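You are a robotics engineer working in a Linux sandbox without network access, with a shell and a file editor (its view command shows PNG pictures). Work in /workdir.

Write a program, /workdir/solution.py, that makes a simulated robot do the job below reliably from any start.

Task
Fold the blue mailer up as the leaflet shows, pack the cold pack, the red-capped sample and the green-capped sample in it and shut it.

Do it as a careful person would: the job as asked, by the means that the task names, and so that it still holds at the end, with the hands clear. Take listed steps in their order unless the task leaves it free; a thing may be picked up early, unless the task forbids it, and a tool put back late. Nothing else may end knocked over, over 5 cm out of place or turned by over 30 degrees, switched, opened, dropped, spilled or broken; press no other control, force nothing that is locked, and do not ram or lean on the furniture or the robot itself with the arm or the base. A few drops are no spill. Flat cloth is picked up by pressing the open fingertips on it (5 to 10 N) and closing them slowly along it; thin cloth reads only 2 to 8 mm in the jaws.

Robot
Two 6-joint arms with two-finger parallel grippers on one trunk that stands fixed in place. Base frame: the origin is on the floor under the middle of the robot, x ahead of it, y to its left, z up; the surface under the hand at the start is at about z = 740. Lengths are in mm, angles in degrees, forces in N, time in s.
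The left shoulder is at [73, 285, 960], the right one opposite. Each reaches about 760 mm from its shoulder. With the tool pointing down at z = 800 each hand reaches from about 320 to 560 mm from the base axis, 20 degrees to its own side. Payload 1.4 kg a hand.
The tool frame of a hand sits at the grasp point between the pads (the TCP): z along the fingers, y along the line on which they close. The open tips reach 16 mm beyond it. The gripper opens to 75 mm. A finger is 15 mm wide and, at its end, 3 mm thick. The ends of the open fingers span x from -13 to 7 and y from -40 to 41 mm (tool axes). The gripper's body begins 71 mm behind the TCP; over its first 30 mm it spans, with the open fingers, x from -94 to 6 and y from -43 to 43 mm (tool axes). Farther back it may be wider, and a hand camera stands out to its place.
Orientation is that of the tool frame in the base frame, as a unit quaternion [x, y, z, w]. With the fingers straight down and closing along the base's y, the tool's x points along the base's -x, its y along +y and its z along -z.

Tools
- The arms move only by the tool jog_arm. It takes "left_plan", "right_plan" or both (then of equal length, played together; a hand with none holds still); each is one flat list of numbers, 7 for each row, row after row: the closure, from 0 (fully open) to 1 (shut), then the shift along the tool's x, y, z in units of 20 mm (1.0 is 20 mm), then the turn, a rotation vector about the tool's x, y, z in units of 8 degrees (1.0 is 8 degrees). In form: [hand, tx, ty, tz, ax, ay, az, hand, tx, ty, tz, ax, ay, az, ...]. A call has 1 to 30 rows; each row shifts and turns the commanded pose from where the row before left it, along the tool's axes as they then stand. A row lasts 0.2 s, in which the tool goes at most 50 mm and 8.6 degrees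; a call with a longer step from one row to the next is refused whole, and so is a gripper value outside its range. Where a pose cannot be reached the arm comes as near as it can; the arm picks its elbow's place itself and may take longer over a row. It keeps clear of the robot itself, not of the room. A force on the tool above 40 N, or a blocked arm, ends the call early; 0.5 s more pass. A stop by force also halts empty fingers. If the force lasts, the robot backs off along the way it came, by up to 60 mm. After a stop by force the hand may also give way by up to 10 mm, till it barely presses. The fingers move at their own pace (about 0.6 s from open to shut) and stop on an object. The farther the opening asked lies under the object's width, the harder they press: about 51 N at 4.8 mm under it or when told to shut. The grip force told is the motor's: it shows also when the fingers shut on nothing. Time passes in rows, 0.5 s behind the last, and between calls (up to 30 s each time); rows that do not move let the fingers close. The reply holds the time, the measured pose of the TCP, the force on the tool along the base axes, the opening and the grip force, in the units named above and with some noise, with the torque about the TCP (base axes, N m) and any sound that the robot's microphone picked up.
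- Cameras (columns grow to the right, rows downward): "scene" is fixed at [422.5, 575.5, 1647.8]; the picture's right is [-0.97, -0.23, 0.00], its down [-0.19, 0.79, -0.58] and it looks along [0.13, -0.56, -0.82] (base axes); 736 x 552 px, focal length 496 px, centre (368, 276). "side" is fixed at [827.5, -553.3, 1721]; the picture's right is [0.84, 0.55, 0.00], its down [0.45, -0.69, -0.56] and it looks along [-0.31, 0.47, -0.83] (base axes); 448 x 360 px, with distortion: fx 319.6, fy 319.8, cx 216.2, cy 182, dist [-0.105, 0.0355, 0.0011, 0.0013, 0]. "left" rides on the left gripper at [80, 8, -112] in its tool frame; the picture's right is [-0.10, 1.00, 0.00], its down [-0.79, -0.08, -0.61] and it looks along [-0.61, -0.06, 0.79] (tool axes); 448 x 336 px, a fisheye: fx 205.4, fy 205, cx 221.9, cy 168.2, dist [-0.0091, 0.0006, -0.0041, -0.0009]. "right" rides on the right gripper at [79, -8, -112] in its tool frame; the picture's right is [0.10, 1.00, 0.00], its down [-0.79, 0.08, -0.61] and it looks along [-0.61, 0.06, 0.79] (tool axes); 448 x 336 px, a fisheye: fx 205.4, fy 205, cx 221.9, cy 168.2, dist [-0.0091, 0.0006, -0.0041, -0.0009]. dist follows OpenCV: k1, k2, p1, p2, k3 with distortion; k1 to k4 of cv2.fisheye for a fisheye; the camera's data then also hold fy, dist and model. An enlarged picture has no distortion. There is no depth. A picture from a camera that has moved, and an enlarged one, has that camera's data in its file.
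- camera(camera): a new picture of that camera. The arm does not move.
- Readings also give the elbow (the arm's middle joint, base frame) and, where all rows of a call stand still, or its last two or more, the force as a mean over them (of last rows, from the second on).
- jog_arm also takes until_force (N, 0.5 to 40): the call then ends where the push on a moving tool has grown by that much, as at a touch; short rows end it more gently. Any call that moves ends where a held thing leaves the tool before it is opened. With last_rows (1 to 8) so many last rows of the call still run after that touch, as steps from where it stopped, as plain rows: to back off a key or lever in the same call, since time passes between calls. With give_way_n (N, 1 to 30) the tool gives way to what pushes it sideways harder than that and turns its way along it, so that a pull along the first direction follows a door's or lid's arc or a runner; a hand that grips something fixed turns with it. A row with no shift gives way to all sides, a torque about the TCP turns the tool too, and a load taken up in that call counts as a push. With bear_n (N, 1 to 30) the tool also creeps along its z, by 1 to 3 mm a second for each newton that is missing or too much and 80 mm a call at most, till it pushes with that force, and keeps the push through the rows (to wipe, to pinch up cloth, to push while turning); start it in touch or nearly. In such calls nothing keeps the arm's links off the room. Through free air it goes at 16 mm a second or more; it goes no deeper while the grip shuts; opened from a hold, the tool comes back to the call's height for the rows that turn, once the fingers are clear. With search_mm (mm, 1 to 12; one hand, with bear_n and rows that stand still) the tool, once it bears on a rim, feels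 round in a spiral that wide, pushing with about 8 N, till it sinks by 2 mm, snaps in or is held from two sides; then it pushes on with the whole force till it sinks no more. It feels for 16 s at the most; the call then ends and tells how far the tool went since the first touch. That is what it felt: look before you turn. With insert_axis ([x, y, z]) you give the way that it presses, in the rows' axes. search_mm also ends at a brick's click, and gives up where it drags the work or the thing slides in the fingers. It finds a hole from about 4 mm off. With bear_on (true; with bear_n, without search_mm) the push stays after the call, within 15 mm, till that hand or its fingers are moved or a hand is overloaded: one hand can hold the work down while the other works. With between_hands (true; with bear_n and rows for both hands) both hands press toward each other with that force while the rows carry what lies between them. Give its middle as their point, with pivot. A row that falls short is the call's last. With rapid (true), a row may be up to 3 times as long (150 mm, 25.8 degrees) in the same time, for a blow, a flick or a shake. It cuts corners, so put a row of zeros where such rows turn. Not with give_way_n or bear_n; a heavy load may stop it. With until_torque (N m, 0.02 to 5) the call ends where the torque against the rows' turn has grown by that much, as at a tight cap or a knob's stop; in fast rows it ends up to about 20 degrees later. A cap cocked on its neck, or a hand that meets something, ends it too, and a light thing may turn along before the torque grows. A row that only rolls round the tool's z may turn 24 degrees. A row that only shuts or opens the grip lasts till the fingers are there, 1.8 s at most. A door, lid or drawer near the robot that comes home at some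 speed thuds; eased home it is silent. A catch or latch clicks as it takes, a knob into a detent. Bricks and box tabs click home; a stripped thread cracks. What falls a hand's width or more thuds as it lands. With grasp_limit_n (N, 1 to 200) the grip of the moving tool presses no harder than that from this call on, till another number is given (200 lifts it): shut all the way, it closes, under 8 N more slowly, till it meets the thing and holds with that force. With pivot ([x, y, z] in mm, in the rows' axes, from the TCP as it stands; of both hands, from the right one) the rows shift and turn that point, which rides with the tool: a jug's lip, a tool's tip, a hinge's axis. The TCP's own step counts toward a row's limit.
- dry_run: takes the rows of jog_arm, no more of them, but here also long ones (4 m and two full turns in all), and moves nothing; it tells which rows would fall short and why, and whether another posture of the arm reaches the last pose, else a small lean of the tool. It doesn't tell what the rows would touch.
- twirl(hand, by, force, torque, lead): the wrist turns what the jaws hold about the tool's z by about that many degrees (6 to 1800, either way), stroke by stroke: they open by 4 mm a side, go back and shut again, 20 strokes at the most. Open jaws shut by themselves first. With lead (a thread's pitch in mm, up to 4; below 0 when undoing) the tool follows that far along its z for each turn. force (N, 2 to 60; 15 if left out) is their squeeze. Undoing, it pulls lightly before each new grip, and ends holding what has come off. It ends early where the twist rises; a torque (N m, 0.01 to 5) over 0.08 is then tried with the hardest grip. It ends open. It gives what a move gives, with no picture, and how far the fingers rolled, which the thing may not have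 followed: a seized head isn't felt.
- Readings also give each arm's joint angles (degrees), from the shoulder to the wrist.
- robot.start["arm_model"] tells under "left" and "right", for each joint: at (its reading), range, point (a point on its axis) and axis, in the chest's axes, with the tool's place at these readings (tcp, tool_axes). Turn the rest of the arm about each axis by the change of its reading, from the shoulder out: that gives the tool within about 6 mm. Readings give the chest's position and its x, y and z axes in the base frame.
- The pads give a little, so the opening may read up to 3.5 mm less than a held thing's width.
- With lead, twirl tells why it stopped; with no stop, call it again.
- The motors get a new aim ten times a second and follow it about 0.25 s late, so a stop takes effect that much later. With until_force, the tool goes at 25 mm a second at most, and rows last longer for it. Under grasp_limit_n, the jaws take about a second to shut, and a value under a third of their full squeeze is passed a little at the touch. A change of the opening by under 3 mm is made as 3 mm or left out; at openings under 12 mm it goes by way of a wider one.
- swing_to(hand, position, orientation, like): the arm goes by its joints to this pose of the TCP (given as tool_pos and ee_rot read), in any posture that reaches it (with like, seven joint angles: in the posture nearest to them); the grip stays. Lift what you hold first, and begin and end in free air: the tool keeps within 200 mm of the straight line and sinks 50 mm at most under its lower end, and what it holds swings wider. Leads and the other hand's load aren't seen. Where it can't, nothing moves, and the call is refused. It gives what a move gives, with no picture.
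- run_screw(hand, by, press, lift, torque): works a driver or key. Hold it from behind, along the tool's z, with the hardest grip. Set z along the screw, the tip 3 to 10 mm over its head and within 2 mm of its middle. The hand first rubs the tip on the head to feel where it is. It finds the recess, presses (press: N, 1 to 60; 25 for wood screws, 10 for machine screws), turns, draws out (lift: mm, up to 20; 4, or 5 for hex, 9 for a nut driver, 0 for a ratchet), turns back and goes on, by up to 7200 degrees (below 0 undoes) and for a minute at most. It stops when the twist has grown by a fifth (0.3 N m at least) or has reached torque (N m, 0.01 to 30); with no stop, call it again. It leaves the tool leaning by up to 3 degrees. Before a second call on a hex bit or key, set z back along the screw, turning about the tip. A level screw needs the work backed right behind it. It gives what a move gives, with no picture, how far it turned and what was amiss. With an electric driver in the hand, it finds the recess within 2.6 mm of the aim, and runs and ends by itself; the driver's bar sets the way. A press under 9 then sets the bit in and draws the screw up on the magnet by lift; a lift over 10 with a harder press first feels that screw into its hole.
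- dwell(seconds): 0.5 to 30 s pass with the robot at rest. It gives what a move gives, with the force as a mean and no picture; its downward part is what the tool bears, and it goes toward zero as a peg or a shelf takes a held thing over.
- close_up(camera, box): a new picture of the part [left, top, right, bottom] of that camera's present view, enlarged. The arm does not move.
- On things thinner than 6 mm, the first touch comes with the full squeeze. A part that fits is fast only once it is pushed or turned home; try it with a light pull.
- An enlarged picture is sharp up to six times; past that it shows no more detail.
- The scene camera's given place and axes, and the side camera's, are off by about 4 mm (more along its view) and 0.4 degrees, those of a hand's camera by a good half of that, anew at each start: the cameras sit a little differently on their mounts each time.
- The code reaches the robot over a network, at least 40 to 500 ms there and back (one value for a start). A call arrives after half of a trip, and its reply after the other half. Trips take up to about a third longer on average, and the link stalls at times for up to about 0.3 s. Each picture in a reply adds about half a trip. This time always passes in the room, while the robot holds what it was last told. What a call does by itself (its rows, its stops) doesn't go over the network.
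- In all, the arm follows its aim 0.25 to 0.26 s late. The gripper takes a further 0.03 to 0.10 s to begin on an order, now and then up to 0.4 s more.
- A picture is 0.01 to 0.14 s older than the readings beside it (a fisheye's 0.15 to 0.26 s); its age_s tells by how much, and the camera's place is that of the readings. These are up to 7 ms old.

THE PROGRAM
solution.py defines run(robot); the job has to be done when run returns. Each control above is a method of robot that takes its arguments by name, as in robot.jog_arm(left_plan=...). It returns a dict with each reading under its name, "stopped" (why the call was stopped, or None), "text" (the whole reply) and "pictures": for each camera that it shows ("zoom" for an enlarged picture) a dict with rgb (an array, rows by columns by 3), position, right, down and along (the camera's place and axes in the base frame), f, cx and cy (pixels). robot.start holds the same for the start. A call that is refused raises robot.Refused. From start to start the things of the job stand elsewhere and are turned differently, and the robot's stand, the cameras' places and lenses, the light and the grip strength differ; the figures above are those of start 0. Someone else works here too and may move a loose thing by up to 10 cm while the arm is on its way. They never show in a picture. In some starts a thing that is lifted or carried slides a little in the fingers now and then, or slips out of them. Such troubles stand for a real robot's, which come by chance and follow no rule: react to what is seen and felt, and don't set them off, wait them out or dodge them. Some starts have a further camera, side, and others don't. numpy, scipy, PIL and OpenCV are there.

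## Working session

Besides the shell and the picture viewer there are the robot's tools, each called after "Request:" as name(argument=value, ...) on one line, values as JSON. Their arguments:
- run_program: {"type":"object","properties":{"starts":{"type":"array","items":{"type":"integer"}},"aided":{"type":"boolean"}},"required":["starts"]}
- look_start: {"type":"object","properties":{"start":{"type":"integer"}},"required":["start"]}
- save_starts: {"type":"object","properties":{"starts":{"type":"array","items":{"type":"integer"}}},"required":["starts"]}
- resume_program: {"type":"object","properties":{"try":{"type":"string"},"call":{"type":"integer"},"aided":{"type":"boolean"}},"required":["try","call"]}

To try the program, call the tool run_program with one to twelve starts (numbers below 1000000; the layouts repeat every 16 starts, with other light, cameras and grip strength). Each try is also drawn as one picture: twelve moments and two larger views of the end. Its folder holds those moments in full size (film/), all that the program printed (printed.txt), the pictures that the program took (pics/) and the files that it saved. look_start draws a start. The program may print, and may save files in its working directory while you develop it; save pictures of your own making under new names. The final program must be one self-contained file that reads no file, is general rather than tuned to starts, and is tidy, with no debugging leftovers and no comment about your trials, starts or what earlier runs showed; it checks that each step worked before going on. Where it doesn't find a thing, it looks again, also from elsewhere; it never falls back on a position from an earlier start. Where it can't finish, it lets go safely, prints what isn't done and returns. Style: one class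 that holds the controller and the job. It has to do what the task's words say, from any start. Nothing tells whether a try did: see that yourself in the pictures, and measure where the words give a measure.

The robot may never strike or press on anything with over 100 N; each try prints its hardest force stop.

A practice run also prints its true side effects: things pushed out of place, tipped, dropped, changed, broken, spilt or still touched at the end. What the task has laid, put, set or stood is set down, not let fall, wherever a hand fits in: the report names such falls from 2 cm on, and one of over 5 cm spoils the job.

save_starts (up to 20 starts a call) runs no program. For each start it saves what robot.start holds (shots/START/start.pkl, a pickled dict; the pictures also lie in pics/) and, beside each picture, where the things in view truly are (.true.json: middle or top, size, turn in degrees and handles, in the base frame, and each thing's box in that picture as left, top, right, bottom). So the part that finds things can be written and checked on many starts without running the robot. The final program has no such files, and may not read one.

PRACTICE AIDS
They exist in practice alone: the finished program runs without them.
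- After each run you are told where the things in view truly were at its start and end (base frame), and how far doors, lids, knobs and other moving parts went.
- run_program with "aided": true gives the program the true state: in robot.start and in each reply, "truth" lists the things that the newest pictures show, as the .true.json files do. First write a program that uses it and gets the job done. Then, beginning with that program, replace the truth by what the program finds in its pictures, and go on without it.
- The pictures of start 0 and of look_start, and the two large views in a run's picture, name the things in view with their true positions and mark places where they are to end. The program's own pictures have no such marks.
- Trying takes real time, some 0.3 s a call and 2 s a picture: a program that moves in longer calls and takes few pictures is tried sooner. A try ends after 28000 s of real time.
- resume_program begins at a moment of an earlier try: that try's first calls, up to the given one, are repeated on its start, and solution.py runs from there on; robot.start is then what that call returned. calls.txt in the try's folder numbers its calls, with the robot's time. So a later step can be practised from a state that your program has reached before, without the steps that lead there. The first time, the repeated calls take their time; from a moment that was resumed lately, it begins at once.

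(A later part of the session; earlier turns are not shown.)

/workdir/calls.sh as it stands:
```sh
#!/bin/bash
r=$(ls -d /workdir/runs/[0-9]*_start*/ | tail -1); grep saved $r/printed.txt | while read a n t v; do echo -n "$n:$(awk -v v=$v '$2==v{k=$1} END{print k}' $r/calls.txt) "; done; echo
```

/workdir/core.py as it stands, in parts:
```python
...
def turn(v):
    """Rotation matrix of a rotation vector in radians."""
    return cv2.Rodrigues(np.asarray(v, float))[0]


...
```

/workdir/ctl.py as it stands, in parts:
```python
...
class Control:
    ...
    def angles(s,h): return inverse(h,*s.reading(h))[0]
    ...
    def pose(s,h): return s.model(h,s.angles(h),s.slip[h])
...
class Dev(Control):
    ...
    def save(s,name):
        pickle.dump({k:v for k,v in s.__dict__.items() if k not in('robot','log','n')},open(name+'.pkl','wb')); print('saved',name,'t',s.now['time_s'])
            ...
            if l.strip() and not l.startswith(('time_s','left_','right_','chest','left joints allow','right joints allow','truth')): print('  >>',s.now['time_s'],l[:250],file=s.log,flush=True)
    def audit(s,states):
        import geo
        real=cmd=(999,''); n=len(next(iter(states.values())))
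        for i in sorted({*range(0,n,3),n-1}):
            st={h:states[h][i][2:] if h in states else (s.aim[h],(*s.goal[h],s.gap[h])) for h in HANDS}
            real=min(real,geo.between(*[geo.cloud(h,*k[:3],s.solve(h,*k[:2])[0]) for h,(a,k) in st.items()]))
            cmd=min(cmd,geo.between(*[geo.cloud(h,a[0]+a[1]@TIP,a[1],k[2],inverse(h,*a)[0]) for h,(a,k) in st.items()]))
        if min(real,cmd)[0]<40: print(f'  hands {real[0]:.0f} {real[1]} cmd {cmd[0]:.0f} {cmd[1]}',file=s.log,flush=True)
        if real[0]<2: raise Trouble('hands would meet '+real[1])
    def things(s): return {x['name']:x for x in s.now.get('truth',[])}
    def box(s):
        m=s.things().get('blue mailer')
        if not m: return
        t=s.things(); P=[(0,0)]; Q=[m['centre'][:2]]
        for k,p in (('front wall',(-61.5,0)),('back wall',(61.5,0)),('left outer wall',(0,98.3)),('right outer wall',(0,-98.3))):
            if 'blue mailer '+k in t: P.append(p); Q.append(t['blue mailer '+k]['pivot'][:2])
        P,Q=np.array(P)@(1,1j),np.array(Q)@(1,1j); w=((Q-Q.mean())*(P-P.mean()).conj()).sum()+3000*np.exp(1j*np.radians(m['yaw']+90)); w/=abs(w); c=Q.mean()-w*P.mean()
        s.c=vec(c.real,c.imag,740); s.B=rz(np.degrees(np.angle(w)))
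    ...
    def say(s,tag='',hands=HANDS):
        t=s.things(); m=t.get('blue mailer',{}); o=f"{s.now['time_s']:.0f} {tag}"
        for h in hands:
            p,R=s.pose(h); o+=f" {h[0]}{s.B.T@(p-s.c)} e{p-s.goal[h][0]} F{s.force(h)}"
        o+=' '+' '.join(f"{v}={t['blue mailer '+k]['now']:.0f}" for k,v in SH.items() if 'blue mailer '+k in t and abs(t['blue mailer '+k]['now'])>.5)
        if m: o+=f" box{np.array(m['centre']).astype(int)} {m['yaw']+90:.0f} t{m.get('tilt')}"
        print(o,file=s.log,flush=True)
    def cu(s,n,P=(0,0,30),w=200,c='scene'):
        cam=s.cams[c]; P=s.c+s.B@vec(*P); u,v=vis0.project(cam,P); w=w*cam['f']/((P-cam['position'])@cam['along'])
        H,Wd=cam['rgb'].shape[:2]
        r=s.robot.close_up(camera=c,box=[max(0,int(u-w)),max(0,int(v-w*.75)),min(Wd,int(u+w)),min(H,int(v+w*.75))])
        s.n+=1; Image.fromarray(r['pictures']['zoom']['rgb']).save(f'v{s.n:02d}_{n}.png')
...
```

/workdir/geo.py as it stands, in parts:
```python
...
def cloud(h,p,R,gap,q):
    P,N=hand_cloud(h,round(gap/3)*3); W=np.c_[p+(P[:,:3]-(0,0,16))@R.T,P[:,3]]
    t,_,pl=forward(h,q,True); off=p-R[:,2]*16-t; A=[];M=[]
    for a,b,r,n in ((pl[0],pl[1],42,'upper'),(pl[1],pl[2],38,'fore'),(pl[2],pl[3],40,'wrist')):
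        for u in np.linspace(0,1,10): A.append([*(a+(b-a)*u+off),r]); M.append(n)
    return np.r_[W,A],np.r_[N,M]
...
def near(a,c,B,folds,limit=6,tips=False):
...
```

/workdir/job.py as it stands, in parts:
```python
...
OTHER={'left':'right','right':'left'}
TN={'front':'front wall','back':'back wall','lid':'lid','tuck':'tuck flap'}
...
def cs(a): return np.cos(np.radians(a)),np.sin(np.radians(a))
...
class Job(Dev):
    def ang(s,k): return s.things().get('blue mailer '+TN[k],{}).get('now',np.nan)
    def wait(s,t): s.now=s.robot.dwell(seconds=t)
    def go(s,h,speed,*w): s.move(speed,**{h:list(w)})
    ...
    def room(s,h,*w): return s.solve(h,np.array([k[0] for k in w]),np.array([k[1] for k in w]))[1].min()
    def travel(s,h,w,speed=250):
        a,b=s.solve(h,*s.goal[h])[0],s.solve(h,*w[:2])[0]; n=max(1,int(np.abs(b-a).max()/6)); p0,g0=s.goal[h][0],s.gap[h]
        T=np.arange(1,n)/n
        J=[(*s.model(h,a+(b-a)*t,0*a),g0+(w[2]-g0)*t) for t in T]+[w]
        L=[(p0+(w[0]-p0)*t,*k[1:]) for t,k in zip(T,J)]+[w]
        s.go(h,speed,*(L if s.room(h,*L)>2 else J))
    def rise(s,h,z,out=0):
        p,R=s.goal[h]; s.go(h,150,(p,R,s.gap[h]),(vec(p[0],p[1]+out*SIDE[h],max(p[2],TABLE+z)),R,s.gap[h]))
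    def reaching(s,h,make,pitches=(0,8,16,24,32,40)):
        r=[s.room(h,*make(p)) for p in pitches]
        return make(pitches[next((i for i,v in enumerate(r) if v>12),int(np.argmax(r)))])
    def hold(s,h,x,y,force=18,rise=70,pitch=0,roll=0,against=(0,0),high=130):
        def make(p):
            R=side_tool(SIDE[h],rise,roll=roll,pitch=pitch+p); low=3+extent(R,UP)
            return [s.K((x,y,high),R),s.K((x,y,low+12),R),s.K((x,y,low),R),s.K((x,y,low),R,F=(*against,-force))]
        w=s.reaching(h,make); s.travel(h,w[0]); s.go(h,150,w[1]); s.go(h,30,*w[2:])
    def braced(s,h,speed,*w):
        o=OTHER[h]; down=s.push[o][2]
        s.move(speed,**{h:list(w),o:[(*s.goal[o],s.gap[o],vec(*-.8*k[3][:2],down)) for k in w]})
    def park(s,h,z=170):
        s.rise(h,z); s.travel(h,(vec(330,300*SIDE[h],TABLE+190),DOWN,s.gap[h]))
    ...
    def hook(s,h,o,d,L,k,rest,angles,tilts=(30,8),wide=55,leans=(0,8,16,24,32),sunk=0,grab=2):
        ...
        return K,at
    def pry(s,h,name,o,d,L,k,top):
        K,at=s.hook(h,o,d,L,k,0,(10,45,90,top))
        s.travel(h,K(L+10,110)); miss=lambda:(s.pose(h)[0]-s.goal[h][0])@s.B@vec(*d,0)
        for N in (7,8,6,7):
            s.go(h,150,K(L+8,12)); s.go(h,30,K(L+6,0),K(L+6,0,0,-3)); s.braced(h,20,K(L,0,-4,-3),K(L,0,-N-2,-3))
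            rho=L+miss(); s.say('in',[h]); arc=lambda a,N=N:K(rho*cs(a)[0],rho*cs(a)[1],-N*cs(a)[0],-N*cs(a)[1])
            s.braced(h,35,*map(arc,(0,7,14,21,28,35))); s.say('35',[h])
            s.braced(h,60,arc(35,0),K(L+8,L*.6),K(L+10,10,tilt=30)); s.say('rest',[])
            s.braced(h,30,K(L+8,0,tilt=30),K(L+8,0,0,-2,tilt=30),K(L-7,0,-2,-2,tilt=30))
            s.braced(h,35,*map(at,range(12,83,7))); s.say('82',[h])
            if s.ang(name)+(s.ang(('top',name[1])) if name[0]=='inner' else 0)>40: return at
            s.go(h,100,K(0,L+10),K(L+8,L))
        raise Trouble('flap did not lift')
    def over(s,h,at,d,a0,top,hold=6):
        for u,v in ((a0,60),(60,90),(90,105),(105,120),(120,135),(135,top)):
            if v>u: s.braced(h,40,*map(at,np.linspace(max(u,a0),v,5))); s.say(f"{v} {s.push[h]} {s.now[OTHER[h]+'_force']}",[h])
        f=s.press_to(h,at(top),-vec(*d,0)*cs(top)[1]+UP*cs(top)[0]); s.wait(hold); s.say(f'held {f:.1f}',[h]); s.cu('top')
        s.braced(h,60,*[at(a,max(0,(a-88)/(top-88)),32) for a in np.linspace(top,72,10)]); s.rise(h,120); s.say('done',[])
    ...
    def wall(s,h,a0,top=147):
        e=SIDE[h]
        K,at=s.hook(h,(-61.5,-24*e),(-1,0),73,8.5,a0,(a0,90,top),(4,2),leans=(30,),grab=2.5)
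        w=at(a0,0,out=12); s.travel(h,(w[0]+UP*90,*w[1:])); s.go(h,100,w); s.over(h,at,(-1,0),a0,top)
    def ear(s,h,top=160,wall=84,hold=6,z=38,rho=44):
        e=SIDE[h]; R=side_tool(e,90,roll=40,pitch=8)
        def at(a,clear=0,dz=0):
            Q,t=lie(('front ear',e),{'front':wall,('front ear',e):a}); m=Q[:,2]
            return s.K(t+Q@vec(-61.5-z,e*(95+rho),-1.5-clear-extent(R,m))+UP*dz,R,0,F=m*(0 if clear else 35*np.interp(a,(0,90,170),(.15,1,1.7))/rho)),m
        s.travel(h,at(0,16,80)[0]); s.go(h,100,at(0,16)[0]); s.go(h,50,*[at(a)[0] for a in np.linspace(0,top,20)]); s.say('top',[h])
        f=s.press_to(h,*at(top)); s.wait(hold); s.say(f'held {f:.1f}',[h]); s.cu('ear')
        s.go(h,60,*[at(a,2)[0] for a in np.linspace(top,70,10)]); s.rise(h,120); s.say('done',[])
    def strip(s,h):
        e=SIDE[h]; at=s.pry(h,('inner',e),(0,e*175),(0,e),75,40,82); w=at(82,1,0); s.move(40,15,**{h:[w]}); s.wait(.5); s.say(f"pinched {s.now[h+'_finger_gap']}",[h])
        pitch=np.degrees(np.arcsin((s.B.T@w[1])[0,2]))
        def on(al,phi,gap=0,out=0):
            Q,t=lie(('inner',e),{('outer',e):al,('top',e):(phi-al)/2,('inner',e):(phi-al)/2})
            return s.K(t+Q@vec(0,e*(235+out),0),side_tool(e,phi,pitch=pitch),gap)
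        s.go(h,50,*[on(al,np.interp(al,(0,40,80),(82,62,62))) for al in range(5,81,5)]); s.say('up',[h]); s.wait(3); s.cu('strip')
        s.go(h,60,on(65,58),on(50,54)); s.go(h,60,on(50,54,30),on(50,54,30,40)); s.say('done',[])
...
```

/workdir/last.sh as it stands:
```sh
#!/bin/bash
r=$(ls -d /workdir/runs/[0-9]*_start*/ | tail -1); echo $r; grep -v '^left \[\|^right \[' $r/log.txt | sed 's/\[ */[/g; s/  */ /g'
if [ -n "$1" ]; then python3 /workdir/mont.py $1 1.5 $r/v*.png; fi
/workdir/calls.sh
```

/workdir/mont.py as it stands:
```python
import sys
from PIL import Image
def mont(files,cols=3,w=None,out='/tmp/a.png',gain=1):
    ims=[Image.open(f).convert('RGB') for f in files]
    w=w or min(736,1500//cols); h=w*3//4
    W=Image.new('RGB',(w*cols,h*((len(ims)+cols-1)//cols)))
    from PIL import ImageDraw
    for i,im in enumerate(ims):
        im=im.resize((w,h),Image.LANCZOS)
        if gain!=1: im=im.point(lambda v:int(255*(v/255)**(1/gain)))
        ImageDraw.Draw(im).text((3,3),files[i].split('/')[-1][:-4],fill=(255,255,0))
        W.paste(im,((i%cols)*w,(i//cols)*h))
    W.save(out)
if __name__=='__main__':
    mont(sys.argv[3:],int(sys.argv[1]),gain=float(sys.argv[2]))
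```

View /tmp/a.png

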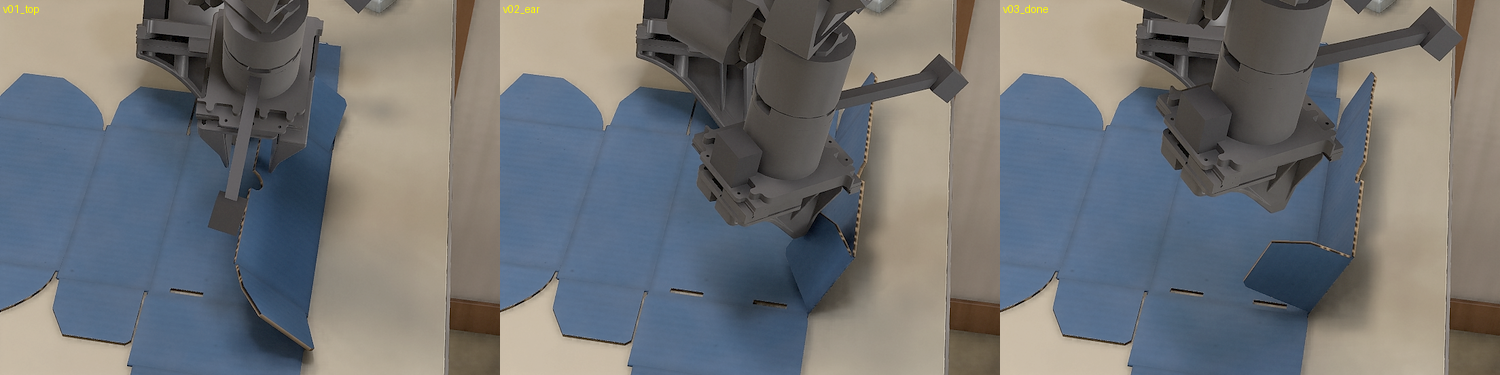

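View /workdir/start0/pics/000_scene.png

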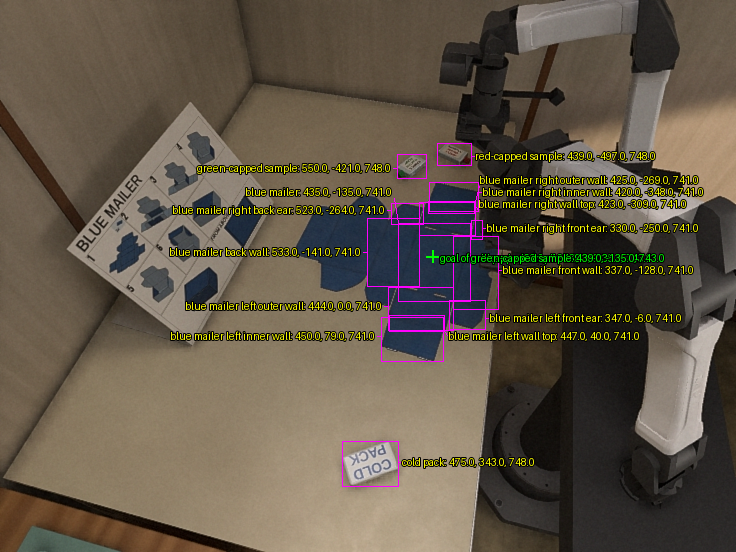

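```bash
cd /workdir
cat > solution.py <<'E'
import sys; sys.path.insert(0,'/workdir')
from job import *
def run(robot):
    s=Job(robot,load='/workdir/runs/050_start6/s4.pkl'); K=s.K
    try:
        h='left'
        K,at=s.hook(h,(-61.5,-24),(-1,0),73,8.5,76,(60,90,100),(4,2),leans=(30,),grab=0)
        w=at(60,0,out=12); s.travel(h,(w[0]+UP*90,*w[1:])); s.go(h,100,w)
        for top in (84,88,95):
            s.go(h,40,*map(at,np.linspace(70,top,5))); s.say(f'{top}',[h]); s.wait(1)
            s.go(h,40,*map(at,np.linspace(top,70,5))); s.say('back',[])
        s.wait(20); s.say('later',[])
    except Trouble as e: print(e)
E
```

```text
(no output)
```

Request:
resume_program(try="050_start6", call=69, aided=true)

```text
start 6: the program ran to its end; ended at 206 s after 13 calls; force stops 0; side effects: lab box is still touched; picture: runs/051_start6/film.png
truly, at the start (base frame, mm): blue mailer middle [399.0, 61.0, 741.0], turned -90.0 degrees; cold pack middle [406.0, 515.0, 748.0], turned 102.0 degrees; blue mailer inside top [403.0, 61.0, 743.0], turned -90.0 degrees; red-capped sample middle [334.0, -288.0, 748.0], turned -31.0 degrees; green-capped sample middle [502.0, -273.0, 748.0], turned -165.0 degrees; blue mailer left front ear middle [302.0, 184.0, 741.0], turned to -0.0 degrees (shut 90.0, open 0.0); blue mailer right front ear middle [302.0, -62.0, 741.0], turned to -0.0 degrees (shut 90.0, open 0.0); blue mailer front wall middle [301.0, 61.0, 741.0], turned to 0.0 degrees (shut 90.0, open 0.0); blue mailer left outer wall middle [399.0, 196.0, 741.0], turned to 0.0 degrees (shut 90.0, open 0.0); blue mailer left wall top middle [399.0, 236.0, 741.0], turned to 0.0 degrees (shut 90.0, open 0.0); blue mailer right outer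 wall middle [399.0, -74.0, 741.0], turned to 0.0 degrees (shut 90.0, open 0.0); blue mailer right wall top middle [399.0, -114.0, 741.0], turned to 0.0 degrees (shut 90.0, open 0.0); blue mailer left inner wall middle [399.0, 275.0, 741.0], turned to 0.0 degrees (shut 90.0, open 0.0); blue mailer right inner wall middle [399.0, -153.0, 741.0], turned to 0.0 degrees (shut 90.0, open 0.0); blue mailer left back ear middle [496.0, 184.0, 741.0], turned to 0.0 degrees (shut 90.0, open 0.0); blue mailer back wall middle [497.0, 61.0, 741.0], turned to -0.0 degrees (shut 90.0, open 0.0)
truly, at the end (base frame, mm): blue mailer middle [402.0, 62.0, 741.0], turned -91.0 degrees; cold pack middle [406.0, 515.0, 748.0], turned 102.0 degrees; blue mailer inside top [406.0, 62.0, 743.0], turned -91.0 degrees; red-capped sample middle [334.0, -288.0, 748.0], turned -31.0 degrees; green-capped sample middle [502.0, -273.0, 748.0], turned -165.0 degrees; blue mailer front wall middle [337.0, 64.0, 778.0], turned to 84.7 degrees (shut 90.0, open 0.0); blue mailer right outer wall middle [399.0, -73.0, 742.0], turned to 0.2 degrees (shut 90.0, open 0.0); blue mailer right wall top middle [398.0, -113.0, 742.0], turned to 0.2 degrees (shut 90.0, open 0.0); blue mailer right back ear middle [496.0, -63.0, 742.0], turned to 1.2 degrees (shut 90.0, open 0.0); blue mailer right front ear middle [332.0, -59.0, 776.0], turned to -5.2 degrees (shut 90.0, open 0.0); blue mailer right inner wall middle [397.0, -152.0, 742.0], turned to -0.0 degrees (shut 90.0, open 0.0); blue mailer left front ear middle [367.0, 159.0, 779.0], turned to 87.9 degrees (shut 90.0, open 0.0); blue mailer back wall middle [500.0, 60.0, 741.0], turned to 0.0 degrees (shut 90.0, open 0.0); blue mailer right lid wing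 middle [594.0, -57.0, 742.0], turned to 1.1 degrees (shut 90.0, open 0.0); blue mailer left outer wall middle [405.0, 197.0, 742.0], turned to -0.0 degrees (shut 90.0, open 0.0); blue mailer lid middle [596.0, 58.0, 742.0], turned to -0.0 degrees (shut 90.0, open 0.0)
truly, parts that move: blue mailer left front ear turns from 90 (shut) to 0 (open) degrees: -0 at the start, -20.3 to 159.3 on the way, 87.9 at the end; blue mailer right front ear turns from 90 (shut) to 0 (open) degrees: -0 at the start, -17 to -0 on the way, -5.2 at the end; blue mailer front wall turns from 90 (shut) to 0 (open) degrees: 0 at the start, 0 to 142.8 on the way, 84.7 at the end; blue mailer left outer wall turns from 90 (shut) to 0 (open) degrees: 0 at the start, -3.2 to 0 on the way, -0 at the end; blue mailer left wall top turns from 90 (shut) to 0 (open) degrees: 0 at the start, 0 to 1.2 on the way, 1 at the end; blue mailer right outer wall turns from 90 (shut) to 0 (open) degrees: 0 at the start, 0 to 1.1 on the way, 0.2 at the end; blue mailer right wall top turns from 90 (shut) to 0 (open) degrees: 0 at the start, 0 to 0.2 on the way, 0.2 at the end; blue mailer left inner wall turns from 90 (shut) to 0 (open) degrees: 0 at the start, 0 to 1 on the way, 1 at the end
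```

```bash
cd /workdir; ./last.sh
```

```text
/workdir/runs/051_start6/
171 84 l[-47.9 -23.1 62.5] e[3.9 0.6 0.9] F[0.7 0. -0.3] rfe=-5 lfe=88 rbe=1 F=86 rw=1 box[401 62 741] -1 t0
175 back rfe=-5 lfe=88 rbe=1 F=85 rw=1 box[401 62 741] -1 t0
177 88 l[-41.6 -24.1 62.6] e[6.6 -0.4 0.5] F[0.7 0.8 1.1] rfe=-5 lfe=88 rbe=1 F=92 rw=1 box[401 62 741] -1 t0
180 back rfe=-5 lfe=88 rbe=1 F=85 rw=1 box[401 62 741] -1 t0
182 95 l[-40.1 -23.5 62.3] e[1.9 0.2 0.2] F[2.7 0.7 1.5] rfe=-5 lfe=88 rbe=1 F=92 rw=1 box[402 62 742] -1 t0
185 back rfe=-5 lfe=88 rbe=1 F=85 rw=1 box[402 62 741] -1 t0
206 later rfe=-5 lfe=88 rbe=1 F=85 rw=1 box[402 62 741] -1 t0
```

```bash
cd /workdir
python3 - <<'E'
s=open('job.py').read()
s=s.replace("(0,e),75,40,82)","(0,e),75,2.5,82)")
s+='''    def flip(s,h):
        e=SIDE[h]; at=s.pry(h,('back ear',e),(84,95*e),(0,e),57.4,.93,155); s.over(h,at,(0,e),82,155)
    def nudge(s,h):
        K,at=s.hook(h,(-61.5,-24*SIDE[h]),(-1,0),73,3,76,(60,90,100),(4,2),leans=(30,),grab=0)
        w=at(60,0,out=12); s.travel(h,(w[0]+UP*90,*w[1:])); s.go(h,100,w)
        s.go(h,40,*map(at,(70,80,90,80,70))); s.rise(h,130); s.say('nudged',[])
'''
s=s.replace("""        for u,v in ((a0,60),(60,90),(90,105),(105,120),(120,135),(135,top)):
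            if v>u: s.braced(h,40,*map(at,np.linspace(max(u,a0),v,5))); s.say(f"{v} {s.push[h]} {s.now[OTHER[h]+'_force']}",[h])
""","""        s.braced(h,40,*map(at,np.arange(a0,top,6)),at(top)); s.say(f"{top} {s.push[h]}",[h])
""")
open('job.py','w').write(s)
E
cat > solution.py <<'E'
import sys; sys.path.insert(0,'/workdir')
from job import *
def run(robot):
    s=Job(robot,load='/workdir/runs/050_start6/s4.pkl'); K=s.K
    try:
        s.box(); s.rise('right',30); s.hold('right',78,-62,15,rise=65,high=30); s.flip('left'); s.box(); s.save('a')
        s.park('right'); s.hold('left',78,62,15,rise=65); s.flip('right'); s.box(); s.save('b')
        s.rise('left',30); s.hold('left',0,62,15,rise=65,high=30); s.ear('right',wall=75); s.box(); s.save('c')
        s.strip('right'); s.cu('done'); s.save('d')
    except Trouble as e: print(e)
E
```

```text
(no output)
```

Request:
resume_program(try="050_start6", call=69, aided=true)

```text
start 6: the program ran to its end; ended at 203 s after 20 calls; force stops 0; side effects: lab box back is still touched; picture: runs/052_start6/film.png
truly, at the start (base frame, mm): blue mailer middle [399.0, 61.0, 741.0], turned -90.0 degrees; cold pack middle [406.0, 515.0, 748.0], turned 102.0 degrees; blue mailer inside top [403.0, 61.0, 743.0], turned -90.0 degrees; red-capped sample middle [334.0, -288.0, 748.0], turned -31.0 degrees; green-capped sample middle [502.0, -273.0, 748.0], turned -165.0 degrees; blue mailer left front ear middle [302.0, 184.0, 741.0], turned to -0.0 degrees (shut 90.0, open 0.0); blue mailer right front ear middle [302.0, -62.0, 741.0], turned to -0.0 degrees (shut 90.0, open 0.0); blue mailer front wall middle [301.0, 61.0, 741.0], turned to 0.0 degrees (shut 90.0, open 0.0); blue mailer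 left outer wall middle [399.0, 196.0, 741.0], turned to 0.0 degrees (shut 90.0, open 0.0); blue mailer left wall top middle [399.0, 236.0, 741.0], turned to 0.0 degrees (shut 90.0, open 0.0); blue mailer right outer wall middle [399.0, -74.0, 741.0], turned to 0.0 degrees (shut 90.0, open 0.0); blue mailer right wall top middle [399.0, -114.0, 741.0], turned to 0.0 degrees (shut 90.0, open 0.0); blue mailer left inner wall middle [399.0, 275.0, 741.0], turned to 0.0 degrees (shut 90.0, open 0.0); blue mailer right inner wall middle [399.0, -153.0, 741.0], turned to 0.0 degrees (shut 90.0, open 0.0); blue mailer left back ear middle [496.0, 184.0, 741.0], turned to 0.0 degrees (shut 90.0, open 0.0); blue mailer back wall middle [497.0, 61.0, 741.0], turned to -0.0 degrees (shut 90.0, open 0.0)
truly, at the end (base frame, mm): blue mailer middle [402.0, 63.0, 742.0], turned -91.0 degrees; cold pack middle [406.0, 515.0, 748.0], turned 102.0 degrees; blue mailer inside top [406.0, 63.0, 743.0], turned -91.0 degrees; red-capped sample middle [334.0, -288.0, 748.0], turned -31.0 degrees; green-capped sample middle [502.0, -273.0, 748.0], turned -165.0 degrees; blue mailer right back ear middle [496.0, -62.0, 742.0], turned to 1.3 degrees (shut 90.0, open 0.0); blue mailer back wall middle [500.0, 61.0, 741.0], turned to 0.0 degrees (shut 90.0, open 0.0); blue mailer right outer wall middle [399.0, -72.0, 742.0], turned to 0.2 degrees (shut 90.0, open 0.0); blue mailer left back ear middle [500.0, 155.0, 769.0], turned to 91.1 degrees (shut 90.0, open 0.0); blue mailer right lid wing middle [594.0, -55.0, 742.0], turned to 1.1 degrees (shut 90.0, open 0.0); blue mailer right wall top middle [398.0, -112.0, 742.0], turned to 0.2 degrees (shut 90.0, open 0.0); blue mailer lid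 middle [596.0, 59.0, 742.0], turned to 0.1 degrees (shut 90.0, open 0.0); blue mailer left front ear middle [354.0, 159.0, 785.0], turned to 87.9 degrees (shut 90.0, open 0.0); blue mailer left outer wall middle [404.0, 198.0, 742.0], turned to -0.0 degrees (shut 90.0, open 0.0); blue mailer right front ear middle [322.0, -58.0, 773.0], turned to -5.2 degrees (shut 90.0, open 0.0); blue mailer right inner wall middle [398.0, -151.0, 742.0], turned to -0.0 degrees (shut 90.0, open 0.0)
truly, parts that move: blue mailer left front ear turns from 90 (shut) to 0 (open) degrees: -0 at the start, -0 to 88 on the way, 87.9 at the end; blue mailer right front ear turns from 90 (shut) to 0 (open) degrees: -0 at the start, -5.2 to -0 on the way, -5.2 at the end; blue mailer front wall turns from 90 (shut) to 0 (open) degrees: 0 at the start, 0 to 67.7 on the way, 67.7 at the end; blue mailer left outer wall turns from 90 (shut) to 0 (open) degrees: 0 at the start, 0 to 0 on the way, -0 at the end; blue mailer left wall top turns from 90 (shut) to 0 (open) degrees: 0 at the start, 0 to 1.1 on the way, 1 at the end; blue mailer right outer wall turns from 90 (shut) to 0 (open) degrees: 0 at the start, 0 to 0.2 on the way, 0.2 at the end; blue mailer right wall top turns from 90 (shut) to 0 (open) degrees: 0 at the start, 0 to 0.2 on the way, 0.2 at the end; blue mailer left inner wall turns from 90 (shut) to 0 (open) degrees: 0 at the start, 0 to 1 on the way, 0.9 at the end
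saved a t 202.5
right hand out of reach -12 [478.   -1.3 910. ] [ 23.9  68.5 -76.   88.   25.9  29.3]
```

```bash
cd /workdir; ./last.sh 3
```

```text
/workdir/runs/052_start6/
174 in l[83.2 121.6 4.3] e[-0.8 -3.5 0.2] F[0.1 -9.1 -3.4] lfe=88 rbe=1 lt=1 li=1 rw=1 box[402 63 742] -1 t0
176 35 l[83.3 119.5 21.2] e[-0.6 7.6 -13.8] F[-0.7 -6. 2.2] lfe=88 rbe=1 lbe=18 lt=1 li=1 rw=1 box[402 63 742] -1 t0
178 rest rbe=1 lbe=2 lt=1 li=1 rw=1 box[402 63 742] -1 t0
184 82 l[83. 86.8 46.5] e[-0.9 3.5 1.3] F[-0.6 -1. -1.3] lfe=88 rbe=1 lbe=78 lt=1 rw=1 box[402 63 742] -1 t0
188 155 [-0. -0.6 -1.2] l[83.7 45.1 24.6] e[-0.3 2.8 1.7] F[0.1 -1.2 -2.5] lfe=88 rbe=1 lbe=149 lt=1 rw=1 box[402 63 742] -1 t0
198 held 1.3 l[83.5 42.9 22. ] e[-0.4 0.7 -0.8] F[-0. -0.1 0.7] lfe=88 rbe=1 lbe=154 lt=1 rw=1 box[402 63 742] -1 t0
202 done rfe=-5 lfe=88 rbe=1 lbe=91 rw=1 box[402 63 742] -1 t0
a:89 
```

```bash
cd /workdir; python3 - <<'E'
s=open('job.py').read()
s=s.replace("""        p,R=s.goal[h]; s.go(h,150,(p,R,s.gap[h]),(vec(p[0],p[1]+out*SIDE[h],max(p[2],TABLE+z)),R,s.gap[h]))
""","""        p,R=s.goal[h]; s.go(h,150,(p,R,s.gap[h]),*[s.eased(h,(p+UP*u,R,s.gap[h])) for u in np.linspace(0,max(0,TABLE+z-p[2]),5)[1:]])
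    def eased(s,h,w):
        axis=np.cross(w[0]-vec(60,300*SIDE[h],0),UP); axis/=np.linalg.norm(axis)
        for a in range(0,60,3):
            v=(w[0],turn(axis*np.radians(a))@w[1],*w[2:])
            if s.room(h,v)>5: return v
        return w
""")
s=s.replace("w=s.reaching(h,make); s.travel(h,w[0])","w=s.reaching(h,make); s.travel(h,s.eased(h,w[0]))")
open('job.py','w').write(s)
E
cat > solution.py <<'E'
import sys; sys.path.insert(0,'/workdir')
from job import *
def run(robot):
    s=Job(robot,load='/workdir/runs/052_start6/a.pkl'); K=s.K
    try:
        s.park('right'); s.hold('left',78,62,15,rise=65); s.flip('right'); s.box(); s.save('b')
        s.rise('left',30); s.hold('left',0,62,15,rise=65,high=30); s.ear('right',wall=75); s.box(); s.save('c')
        s.strip('right'); s.cu('done'); s.save('d')
    except Trouble as e: print(e)
E
```

```text
(no output)
```

Request:
resume_program(try="052_start6", call=89, aided=true)

```text
start 6: the program ran to its end; ended at 365 s after 67 calls; force stops 0; side effects: lab box is still touched; picture: runs/053_start6/film.png
truly, at the start (base frame, mm): blue mailer middle [399.0, 61.0, 741.0], turned -90.0 degrees; cold pack middle [406.0, 515.0, 748.0], turned 102.0 degrees; blue mailer inside top [403.0, 61.0, 743.0], turned -90.0 degrees; red-capped sample middle [334.0, -288.0, 748.0], turned -31.0 degrees; green-capped sample middle [502.0, -273.0, 748.0], turned -165.0 degrees; blue mailer left front ear middle [302.0, 184.0, 741.0], turned to -0.0 degrees (shut 90.0, open 0.0); blue mailer right front ear middle [302.0, -62.0, 741.0], turned to -0.0 degrees (shut 90.0, open 0.0); blue mailer front wall middle [301.0, 61.0, 741.0], turned to 0.0 degrees (shut 90.0, open 0.0); blue mailer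 left outer wall middle [399.0, 196.0, 741.0], turned to 0.0 degrees (shut 90.0, open 0.0); blue mailer left wall top middle [399.0, 236.0, 741.0], turned to 0.0 degrees (shut 90.0, open 0.0); blue mailer right outer wall middle [399.0, -74.0, 741.0], turned to 0.0 degrees (shut 90.0, open 0.0); blue mailer right wall top middle [399.0, -114.0, 741.0], turned to 0.0 degrees (shut 90.0, open 0.0); blue mailer left inner wall middle [399.0, 275.0, 741.0], turned to 0.0 degrees (shut 90.0, open 0.0); blue mailer right inner wall middle [399.0, -153.0, 741.0], turned to 0.0 degrees (shut 90.0, open 0.0); blue mailer left back ear middle [496.0, 184.0, 741.0], turned to 0.0 degrees (shut 90.0, open 0.0); blue mailer back wall middle [497.0, 61.0, 741.0], turned to -0.0 degrees (shut 90.0, open 0.0)
truly, at the end (base frame, mm): blue mailer middle [403.0, 73.0, 741.0], turned -91.0 degrees; cold pack middle [406.0, 515.0, 748.0], turned 102.0 degrees; blue mailer inside top [407.0, 73.0, 743.0], turned -91.0 degrees; red-capped sample middle [334.0, -288.0, 748.0], turned -31.0 degrees; green-capped sample middle [502.0, -273.0, 748.0], turned -165.0 degrees; blue mailer left front ear middle [356.0, 171.0, 784.0], turned to 87.3 degrees (shut 90.0, open 0.0); blue mailer left outer wall middle [406.0, 208.0, 742.0], turned to 0.0 degrees (shut 90.0, open 0.0); blue mailer front wall middle [328.0, 75.0, 775.0], turned to 68.2 degrees (shut 90.0, open 0.0); blue mailer right inner wall middle [399.0, -141.0, 742.0], turned to 0.0 degrees (shut 90.0, open 0.0); blue mailer left back ear middle [502.0, 175.0, 768.0], turned to 73.2 degrees (shut 90.0, open 0.0); blue mailer right wall top middle [400.0, -101.0, 742.0], turned to -0.1 degrees (shut 90.0, open 0.0); blue mailer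 back wall middle [501.0, 72.0, 742.0], turned to 0.0 degrees (shut 90.0, open 0.0); blue mailer left wall top middle [406.0, 248.0, 742.0], turned to 0.6 degrees (shut 90.0, open 0.0); blue mailer right outer wall middle [401.0, -61.0, 742.0], turned to 0.0 degrees (shut 90.0, open 0.0); blue mailer left inner wall middle [407.0, 288.0, 742.0], turned to 0.6 degrees (shut 90.0, open 0.0); blue mailer right front ear middle [352.0, -21.0, 784.0], turned to 88.5 degrees (shut 90.0, open 0.0)
truly, parts that move: blue mailer left front ear turns from 90 (shut) to 0 (open) degrees: -0 at the start, -0 to 88 on the way, 87.3 at the end; blue mailer right front ear turns from 90 (shut) to 0 (open) degrees: -0 at the start, -5.8 to 156.8 on the way, 88.5 at the end; blue mailer front wall turns from 90 (shut) to 0 (open) degrees: 0 at the start, 0 to 68.2 on the way, 68.2 at the end; blue mailer left outer wall turns from 90 (shut) to 0 (open) degrees: 0 at the start, 0 to 0.1 on the way, 0 at the end; blue mailer left wall top turns from 90 (shut) to 0 (open) degrees: 0 at the start, 0 to 1.1 on the way, 0.6 at the end; blue mailer right outer wall turns from 90 (shut) to 0 (open) degrees: 0 at the start, 0 to 3.2 on the way, 0 at the end; blue mailer right wall top turns from 90 (shut) to 0 (open) degrees: 0 at the start, -0.4 to 11.3 on the way, -0.1 at the end; blue mailer left inner wall turns from 90 (shut) to 0 (open) degrees: 0 at the start, 0 to 1 on the way, 0.6 at the end
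saved b t 250.6
saved c t 281.9
flap did not lift
```

```bash
cd /workdir; ./last.sh 3
```

```text
/workdir/runs/053_start6/
222 in r[82.5 -122. 4.3] e[-1. 3.2 -0.5] F[0.4 8.9 -1.7] lfe=88 rbe=1 lbe=68 lt=1 rw=1 box[402 63 742] -1 t0
224 35 r[83. -119.5 20. ] e[-0.6 -7.4 -16. ] F[-1.2 5.6 0.1] lfe=88 rbe=18 lbe=68 lt=1 rw=1 box[402 63 742] -1 t0
227 rest lfe=88 rbe=4 lbe=68 lt=1 rw=1 box[401 63 742] -1 t0
232 82 r[83.8 -85.4 46.9] e[0.2 -2.1 0.8] F[-0.3 0.9 -0.5] lfe=88 rbe=80 lbe=68 lt=1 rw=1 box[402 63 742] -1 t0
236 155 [0. 0.6 -1.2] r[82.3 -44.3 25.5] e[-1.4 -2. 1.9] F[0.1 1.2 -3.1] lfe=88 rbe=149 lbe=68 lt=1 rw=1 box[402 63 742] -1 t0
245 held 0.8 r[83.6 -41.8 21.9] e[-0.1 0.4 -1.8] F[0.1 -0.3 1.3] lfe=88 rbe=156 lbe=68 lt=1 rw=1 box[401 63 742] -1 t0
251 done lfe=88 rbe=93 lbe=68 F=68 lt=1 li=1 box[401 63 742] -1 t0
268 top r[-55. -58.2 43.9] e[-5.1 -1.9 -0. ] F[-0.6 1.3 -4.5] rfe=157 lfe=88 rbe=93 lbe=68 F=65 lt=1 li=1 box[402 63 741] -1 t0
277 held 0.5 r[-48.9 -55. 44.1] e[1. 1.2 0.2] F[0.1 0.1 -0.5] rfe=152 lfe=88 rbe=93 lbe=68 F=65 lt=1 li=1 box[402 63 741] -1 t0
282 done rfe=89 lfe=88 lbe=68 F=68 lt=1 li=1 box[402 63 741] -1 t0
290 in r[-1.9 -218.7 3.7] e[-1.8 4.1 -0.5] F[0.6 8.8 -2.7] rfe=89 lfe=88 lbe=68 F=68 lt=1 li=1 box[402 63 741] -1 t0
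293 35 r[-1.4 -212.3 36.2] e[-1.5 -6.4 -8.6] F[0.1 5.9 0.4] rfe=89 lfe=88 lbe=68 F=68 ro=2 lt=1 rt=11 li=1 ri=11 box[402 63 741] -1 t0
296 rest rfe=89 lfe=88 lbe=68 F=68 lt=1 li=1 box[402 63 741] -1 t0
302 82 r[1. -159.3 63.3] e[1.1 6.5 0.6] F[-0.5 0.1 -1.3] rfe=89 lfe=88 rbe=93 lbe=68 F=68 lt=1 box[402 63 741] -1 t0
310 in r[-2.1 -213.2 4.5] e[-1.9 9.6 0.4] F[0.9 8.4 -0.2] rfe=89 lfe=88 lbe=73 F=68 ro=1 lt=1 li=1 box[402 69 742] -1 t0
313 35 r[-0.8 -205. 31.7] e[-0.9 -3.6 -9.9] F[-0.2 6.1 -0.4] rfe=89 lfe=87 lbe=73 F=68 ro=3 lt=1 rt=9 li=1 ri=8 box[403 73 741] -1 t0
316 rest rfe=89 lfe=87 lbe=73 F=68 lt=1 li=1 box[403 73 741] -1 t0
323 82 r[2.5 -159.1 62.8] e[2.6 6.7 0.2] F[-0.7 -0. -0.9] rfe=89 lfe=87 rbe=93 lbe=73 F=68 lt=1 box[403 73 741] -1 t0
330 in r[0.7 -210.2 4.4] e[0.9 12.6 0.3] F[0.7 6. -0.5] rfe=89 lfe=87 lbe=73 F=68 lt=1 li=1 box[403 73 741] -1 t0
334 35 r[1.2 -204.4 32.6] e[1.1 -5.6 -7.3] F[-0.1 5.2 0.4] rfe=89 lfe=87 lbe=73 F=68 ro=3 lt=1 rt=9 li=1 ri=9 box[403 73 741] -1 t0
336 rest rfe=89 lfe=87 lbe=73 F=68 lt=1 li=1 box[403 73 741] -1 t0
343 82 r[1.3 -159.4 63.2] e[1.4 6.4 0.5] F[-0.6 0.1 -1.5] rfe=89 lfe=87 rbe=93 lbe=73 F=68 lt=1 box[403 73 741] -1 t0
350 in r[1.3 -209.7 5. ] e[1.5 13.1 0.9] F[0.3 7.2 -2.3] rfe=89 lfe=87 lbe=73 F=68 lt=1 li=1 box[403 73 741] -1 t0
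354 35 r[1.5 -204.7 31.3] e[1.4 -6.2 -8.4] F[-0.4 6. -0.7] rfe=89 lfe=87 lbe=73 F=68 ro=3 lt=1 rt=8 li=1 ri=8 box[403 73 741] -1 t0
356 rest rfe=89 lfe=87 lbe=73 F=68 lt=1 li=1 box[403 73 741] -1 t0
363 82 r[1.7 -161.2 62.5] e[1.8 4.6 -0.2] F[-0.6 0.5 -1.7] rfe=88 lfe=87 rbe=93 lbe=73 F=68 lt=1 box[403 73 741] -1 t0
b:110 c:123 
```

```bash
cd /workdir
python3 - <<'E'
s=open('job.py').read()
s=s.replace("def pry(s,h,name,o,d,L,k,top):","def pry(s,h,name,o,d,L,k,top,first=45):")
s=s.replace("for N in (7,8,6,7):","for N in (7,7):")
s=s.replace("K(L,0,-N-2,-3))","K(L,0,-N-1,-3))")
s=s.replace("arc=lambda a,N=N:K(rho*cs(a)[0],rho*cs(a)[1],-N*cs(a)[0],-N*cs(a)[1])","arc=lambda a,N=N:K(rho*cs(a)[0],rho*cs(a)[1],-N*cs(.65*a)[0],-N*cs(.65*a)[1])")
s=s.replace("""s.braced(h,35,*map(arc,(0,7,14,21,28,35))); s.say('35',[h])""","""s.braced(h,35,*map(arc,np.arange(0,first+1,5))); s.say('up',[h])""")
s=s.replace("arc(35,0),K(L+8,L*.6)","arc(first,0),K(L+8,L*.7)")
s=s.replace("(0,e),75,2.5,82)","(0,e),75,2.5,82,60)")
s=s.replace("    def wait(s,t)","""    def audit(s,states):
        import geo
        super().audit(states); s.folds=dict(s.folds); s.folds.update({k:s.ang(k) for k in TN if s.ang(k)==s.ang(k)})
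    def touching(s,tag=''):
        import geo
        s.folds=dict(s.folds); s.folds.update({k:s.ang(k) for k in TN if s.ang(k)==s.ang(k)})
        for h in HANDS:
            o=geo.near(geo.cloud(h,*s.pose(h),s.now[h+'_finger_gap'],s.angles(h)),s.c,s.B,s.folds,5)
            o={k:round(v) for k,v in o.items() if k not in('table/fing','floor/fing')}
            if o: print('   near',h,o,file=s.log,flush=True)
    def say(s,*a,**k): super().say(*a,**k); s.touching()
    def wait(s,t)""")
open('job.py','w').write(s)
E
cat > solution.py <<'E'
import sys; sys.path.insert(0,'/workdir')
from job import *
def run(robot):
    s=Job(robot,load='/workdir/runs/053_start6/c.pkl'); K=s.K
    try:
        s.rise('left',30); s.hold('left',0,30,18,rise=82,high=30); s.say('held')
        s.strip('right'); s.cu('done'); s.box(); s.save('d')
    except Trouble as e: print(e)
E
```

```text
(no output)
```

Request:
resume_program(try="053_start6", call=123, aided=true)

```text
start 6: the program ran to its end; ended at 307 s after 11 calls; force stops 1, the hardest at 40 N; side effects: none; picture: runs/054_start6/film.png
truly, at the start (base frame, mm): blue mailer middle [399.0, 61.0, 741.0], turned -90.0 degrees; cold pack middle [406.0, 515.0, 748.0], turned 102.0 degrees; blue mailer inside top [403.0, 61.0, 743.0], turned -90.0 degrees; red-capped sample middle [334.0, -288.0, 748.0], turned -31.0 degrees; green-capped sample middle [502.0, -273.0, 748.0], turned -165.0 degrees; blue mailer left front ear middle [302.0, 184.0, 741.0], turned to -0.0 degrees (shut 90.0, open 0.0); blue mailer right front ear middle [302.0, -62.0, 741.0], turned to -0.0 degrees (shut 90.0, open 0.0); blue mailer front wall middle [301.0, 61.0, 741.0], turned to 0.0 degrees (shut 90.0,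 open 0.0); blue mailer left outer wall middle [399.0, 196.0, 741.0], turned to 0.0 degrees (shut 90.0, open 0.0); blue mailer left wall top middle [399.0, 236.0, 741.0], turned to 0.0 degrees (shut 90.0, open 0.0); blue mailer right outer wall middle [399.0, -74.0, 741.0], turned to 0.0 degrees (shut 90.0, open 0.0); blue mailer right wall top middle [399.0, -114.0, 741.0], turned to 0.0 degrees (shut 90.0, open 0.0); blue mailer left inner wall middle [399.0, 275.0, 741.0], turned to 0.0 degrees (shut 90.0, open 0.0); blue mailer right inner wall middle [399.0, -153.0, 741.0], turned to 0.0 degrees (shut 90.0, open 0.0); blue mailer left back ear middle [496.0, 184.0, 741.0], turned to 0.0 degrees (shut 90.0, open 0.0); blue mailer back wall middle [497.0, 61.0, 741.0], turned to -0.0 degrees (shut 90.0, open 0.0)
truly, at the end (base frame, mm): blue mailer middle [402.0, 63.0, 741.0], turned -91.0 degrees; cold pack middle [406.0, 515.0, 748.0], turned 102.0 degrees; blue mailer inside top [406.0, 63.0, 743.0], turned -91.0 degrees; red-capped sample middle [334.0, -288.0, 748.0], turned -31.0 degrees; green-capped sample middle [502.0, -273.0, 748.0], turned -165.0 degrees; blue mailer right inner wall middle [398.0, -150.0, 752.0], turned to 13.3 degrees (shut 90.0, open 0.0); blue mailer right wall top middle [398.0, -112.0, 742.0], turned to 3.2 degrees (shut 90.0, open 0.0); blue mailer left front ear middle [354.0, 160.0, 784.0], turned to 87.8 degrees (shut 90.0, open 0.0); blue mailer front wall middle [326.0, 64.0, 775.0], turned to 68.0 degrees (shut 90.0, open 0.0); blue mailer left outer wall middle [404.0, 198.0, 742.0], turned to 0.0 degrees (shut 90.0, open 0.0); blue mailer right outer wall middle [399.0, -72.0, 742.0], turned to 0.0 degrees (shut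 90.0, open 0.0); blue mailer back wall middle [500.0, 61.0, 742.0], turned to 0.0 degrees (shut 90.0, open 0.0); blue mailer left back ear middle [500.0, 164.0, 768.0], turned to 73.0 degrees (shut 90.0, open 0.0); blue mailer right front ear middle [351.0, -32.0, 784.0], turned to 89.0 degrees (shut 90.0, open 0.0); blue mailer left wall top middle [405.0, 238.0, 742.0], turned to 0.9 degrees (shut 90.0, open 0.0); blue mailer right back ear middle [497.0, -32.0, 769.0], turned to 92.9 degrees (shut 90.0, open 0.0)
truly, parts that move: blue mailer left front ear turns from 90 (shut) to 0 (open) degrees: -0 at the start, -0 to 87.9 on the way, 87.8 at the end; blue mailer right front ear turns from 90 (shut) to 0 (open) degrees: -0 at the start, -5.8 to 156.8 on the way, 89 at the end; blue mailer front wall turns from 90 (shut) to 0 (open) degrees: 0 at the start, 0 to 68 on the way, 68 at the end; blue mailer left outer wall turns from 90 (shut) to 0 (open) degrees: 0 at the start, 0 to 0 on the way, 0 at the end; blue mailer left wall top turns from 90 (shut) to 0 (open) degrees: 0 at the start, 0 to 1 on the way, 0.9 at the end; blue mailer right outer wall turns from 90 (shut) to 0 (open) degrees: 0 at the start, 0 to 0.2 on the way, 0 at the end; blue mailer right wall top turns from 90 (shut) to 0 (open) degrees: 0 at the start, 0 to 17.6 on the way, 3.2 at the end; blue mailer left inner wall turns from 90 (shut) to 0 (open) degrees: 0 at the start, 0 to 0.9 on the way, 0.8 at the end
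stopped: stopped in row 6 (right hand): the force on the tool passed its limit at 40 N (the readings are from after the stop); the commanded pose is now the measured one
```

```bash
cd /workdir; ./last.sh 3
```

```text
/workdir/runs/054_start6/
290 held l[-4.1 34.3 -0.6] e[-4. 4.4 -3.9] F[-0.4 -0.5 -21.1] r[-32. -117.7 121.6] e[2. -0.6 1.6] F[-0.2 -0.1 2.9] rfe=89 lfe=88 rbe=93 lbe=73 F=68 lt=1 box[402 63 741] -1 t0
298 in r[-1.2 -219.5 3.6] e[-1.2 3.3 -0.5] F[0.3 7.9 -2.7] rfe=89 lfe=88 rbe=93 lbe=73 F=68 lt=1 box[402 63 741] -1 t0
302 up r[-0.7 -189.3 61.9] e[-0.8 -5.6 -4.4] F[-0.2 5.9 -2.7] rfe=89 lfe=88 rbe=93 lbe=73 F=68 lt=1 rt=18 ri=37 box[402 63 741] -1 t0
305 rest rfe=89 lfe=88 rbe=93 lbe=73 F=68 lt=1 rt=3 ri=13 box[402 63 741] -1 t0
 >> 307.3 stops so far: 1, the hardest at 40 N
 >> 307.3 stopped in row 6 (right hand): the force on the tool passed its limit at 40 N (the readings are from after the stop); the commanded pose is now the measured one
Traceback (most recent call last):
  File "/workdir/mont.py", line 15, in <module>
    mont(sys.argv[3:],int(sys.argv[1]),gain=float(sys.argv[2]))
    ~~~~^^^^^^^^^^^^^^^^^^^^^^^^^^^^^^^^^^^^^^^^^^^^^^^^^^^^^^^
  File "/workdir/mont.py", line 4, in mont
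    ims=[Image.open(f).convert('RGB') for f in files]
         ~~~~~~~~~~^^^
FileNotFoundError: [Errno 2] No such file or directory: '/workdir/runs/054_start6//v*.png'
```

```bash
cd /workdir; tail -4 runs/054_start6/calls.txt | cut -c1-700; ls runs/054_start6/film
```

```text
131 298.0 s jog_arm
132 301.7 s jog_arm
133 305.0 s jog_arm
134 307.3 s jog_arm
00_201s.png
01_212s.png
02_212s.png
03_224s.png
04_236s.png
05_249s.png
06_249s.png
07_263s.png
08_277s.png
09_293s.png
10_293s.png
11_307s.png
```

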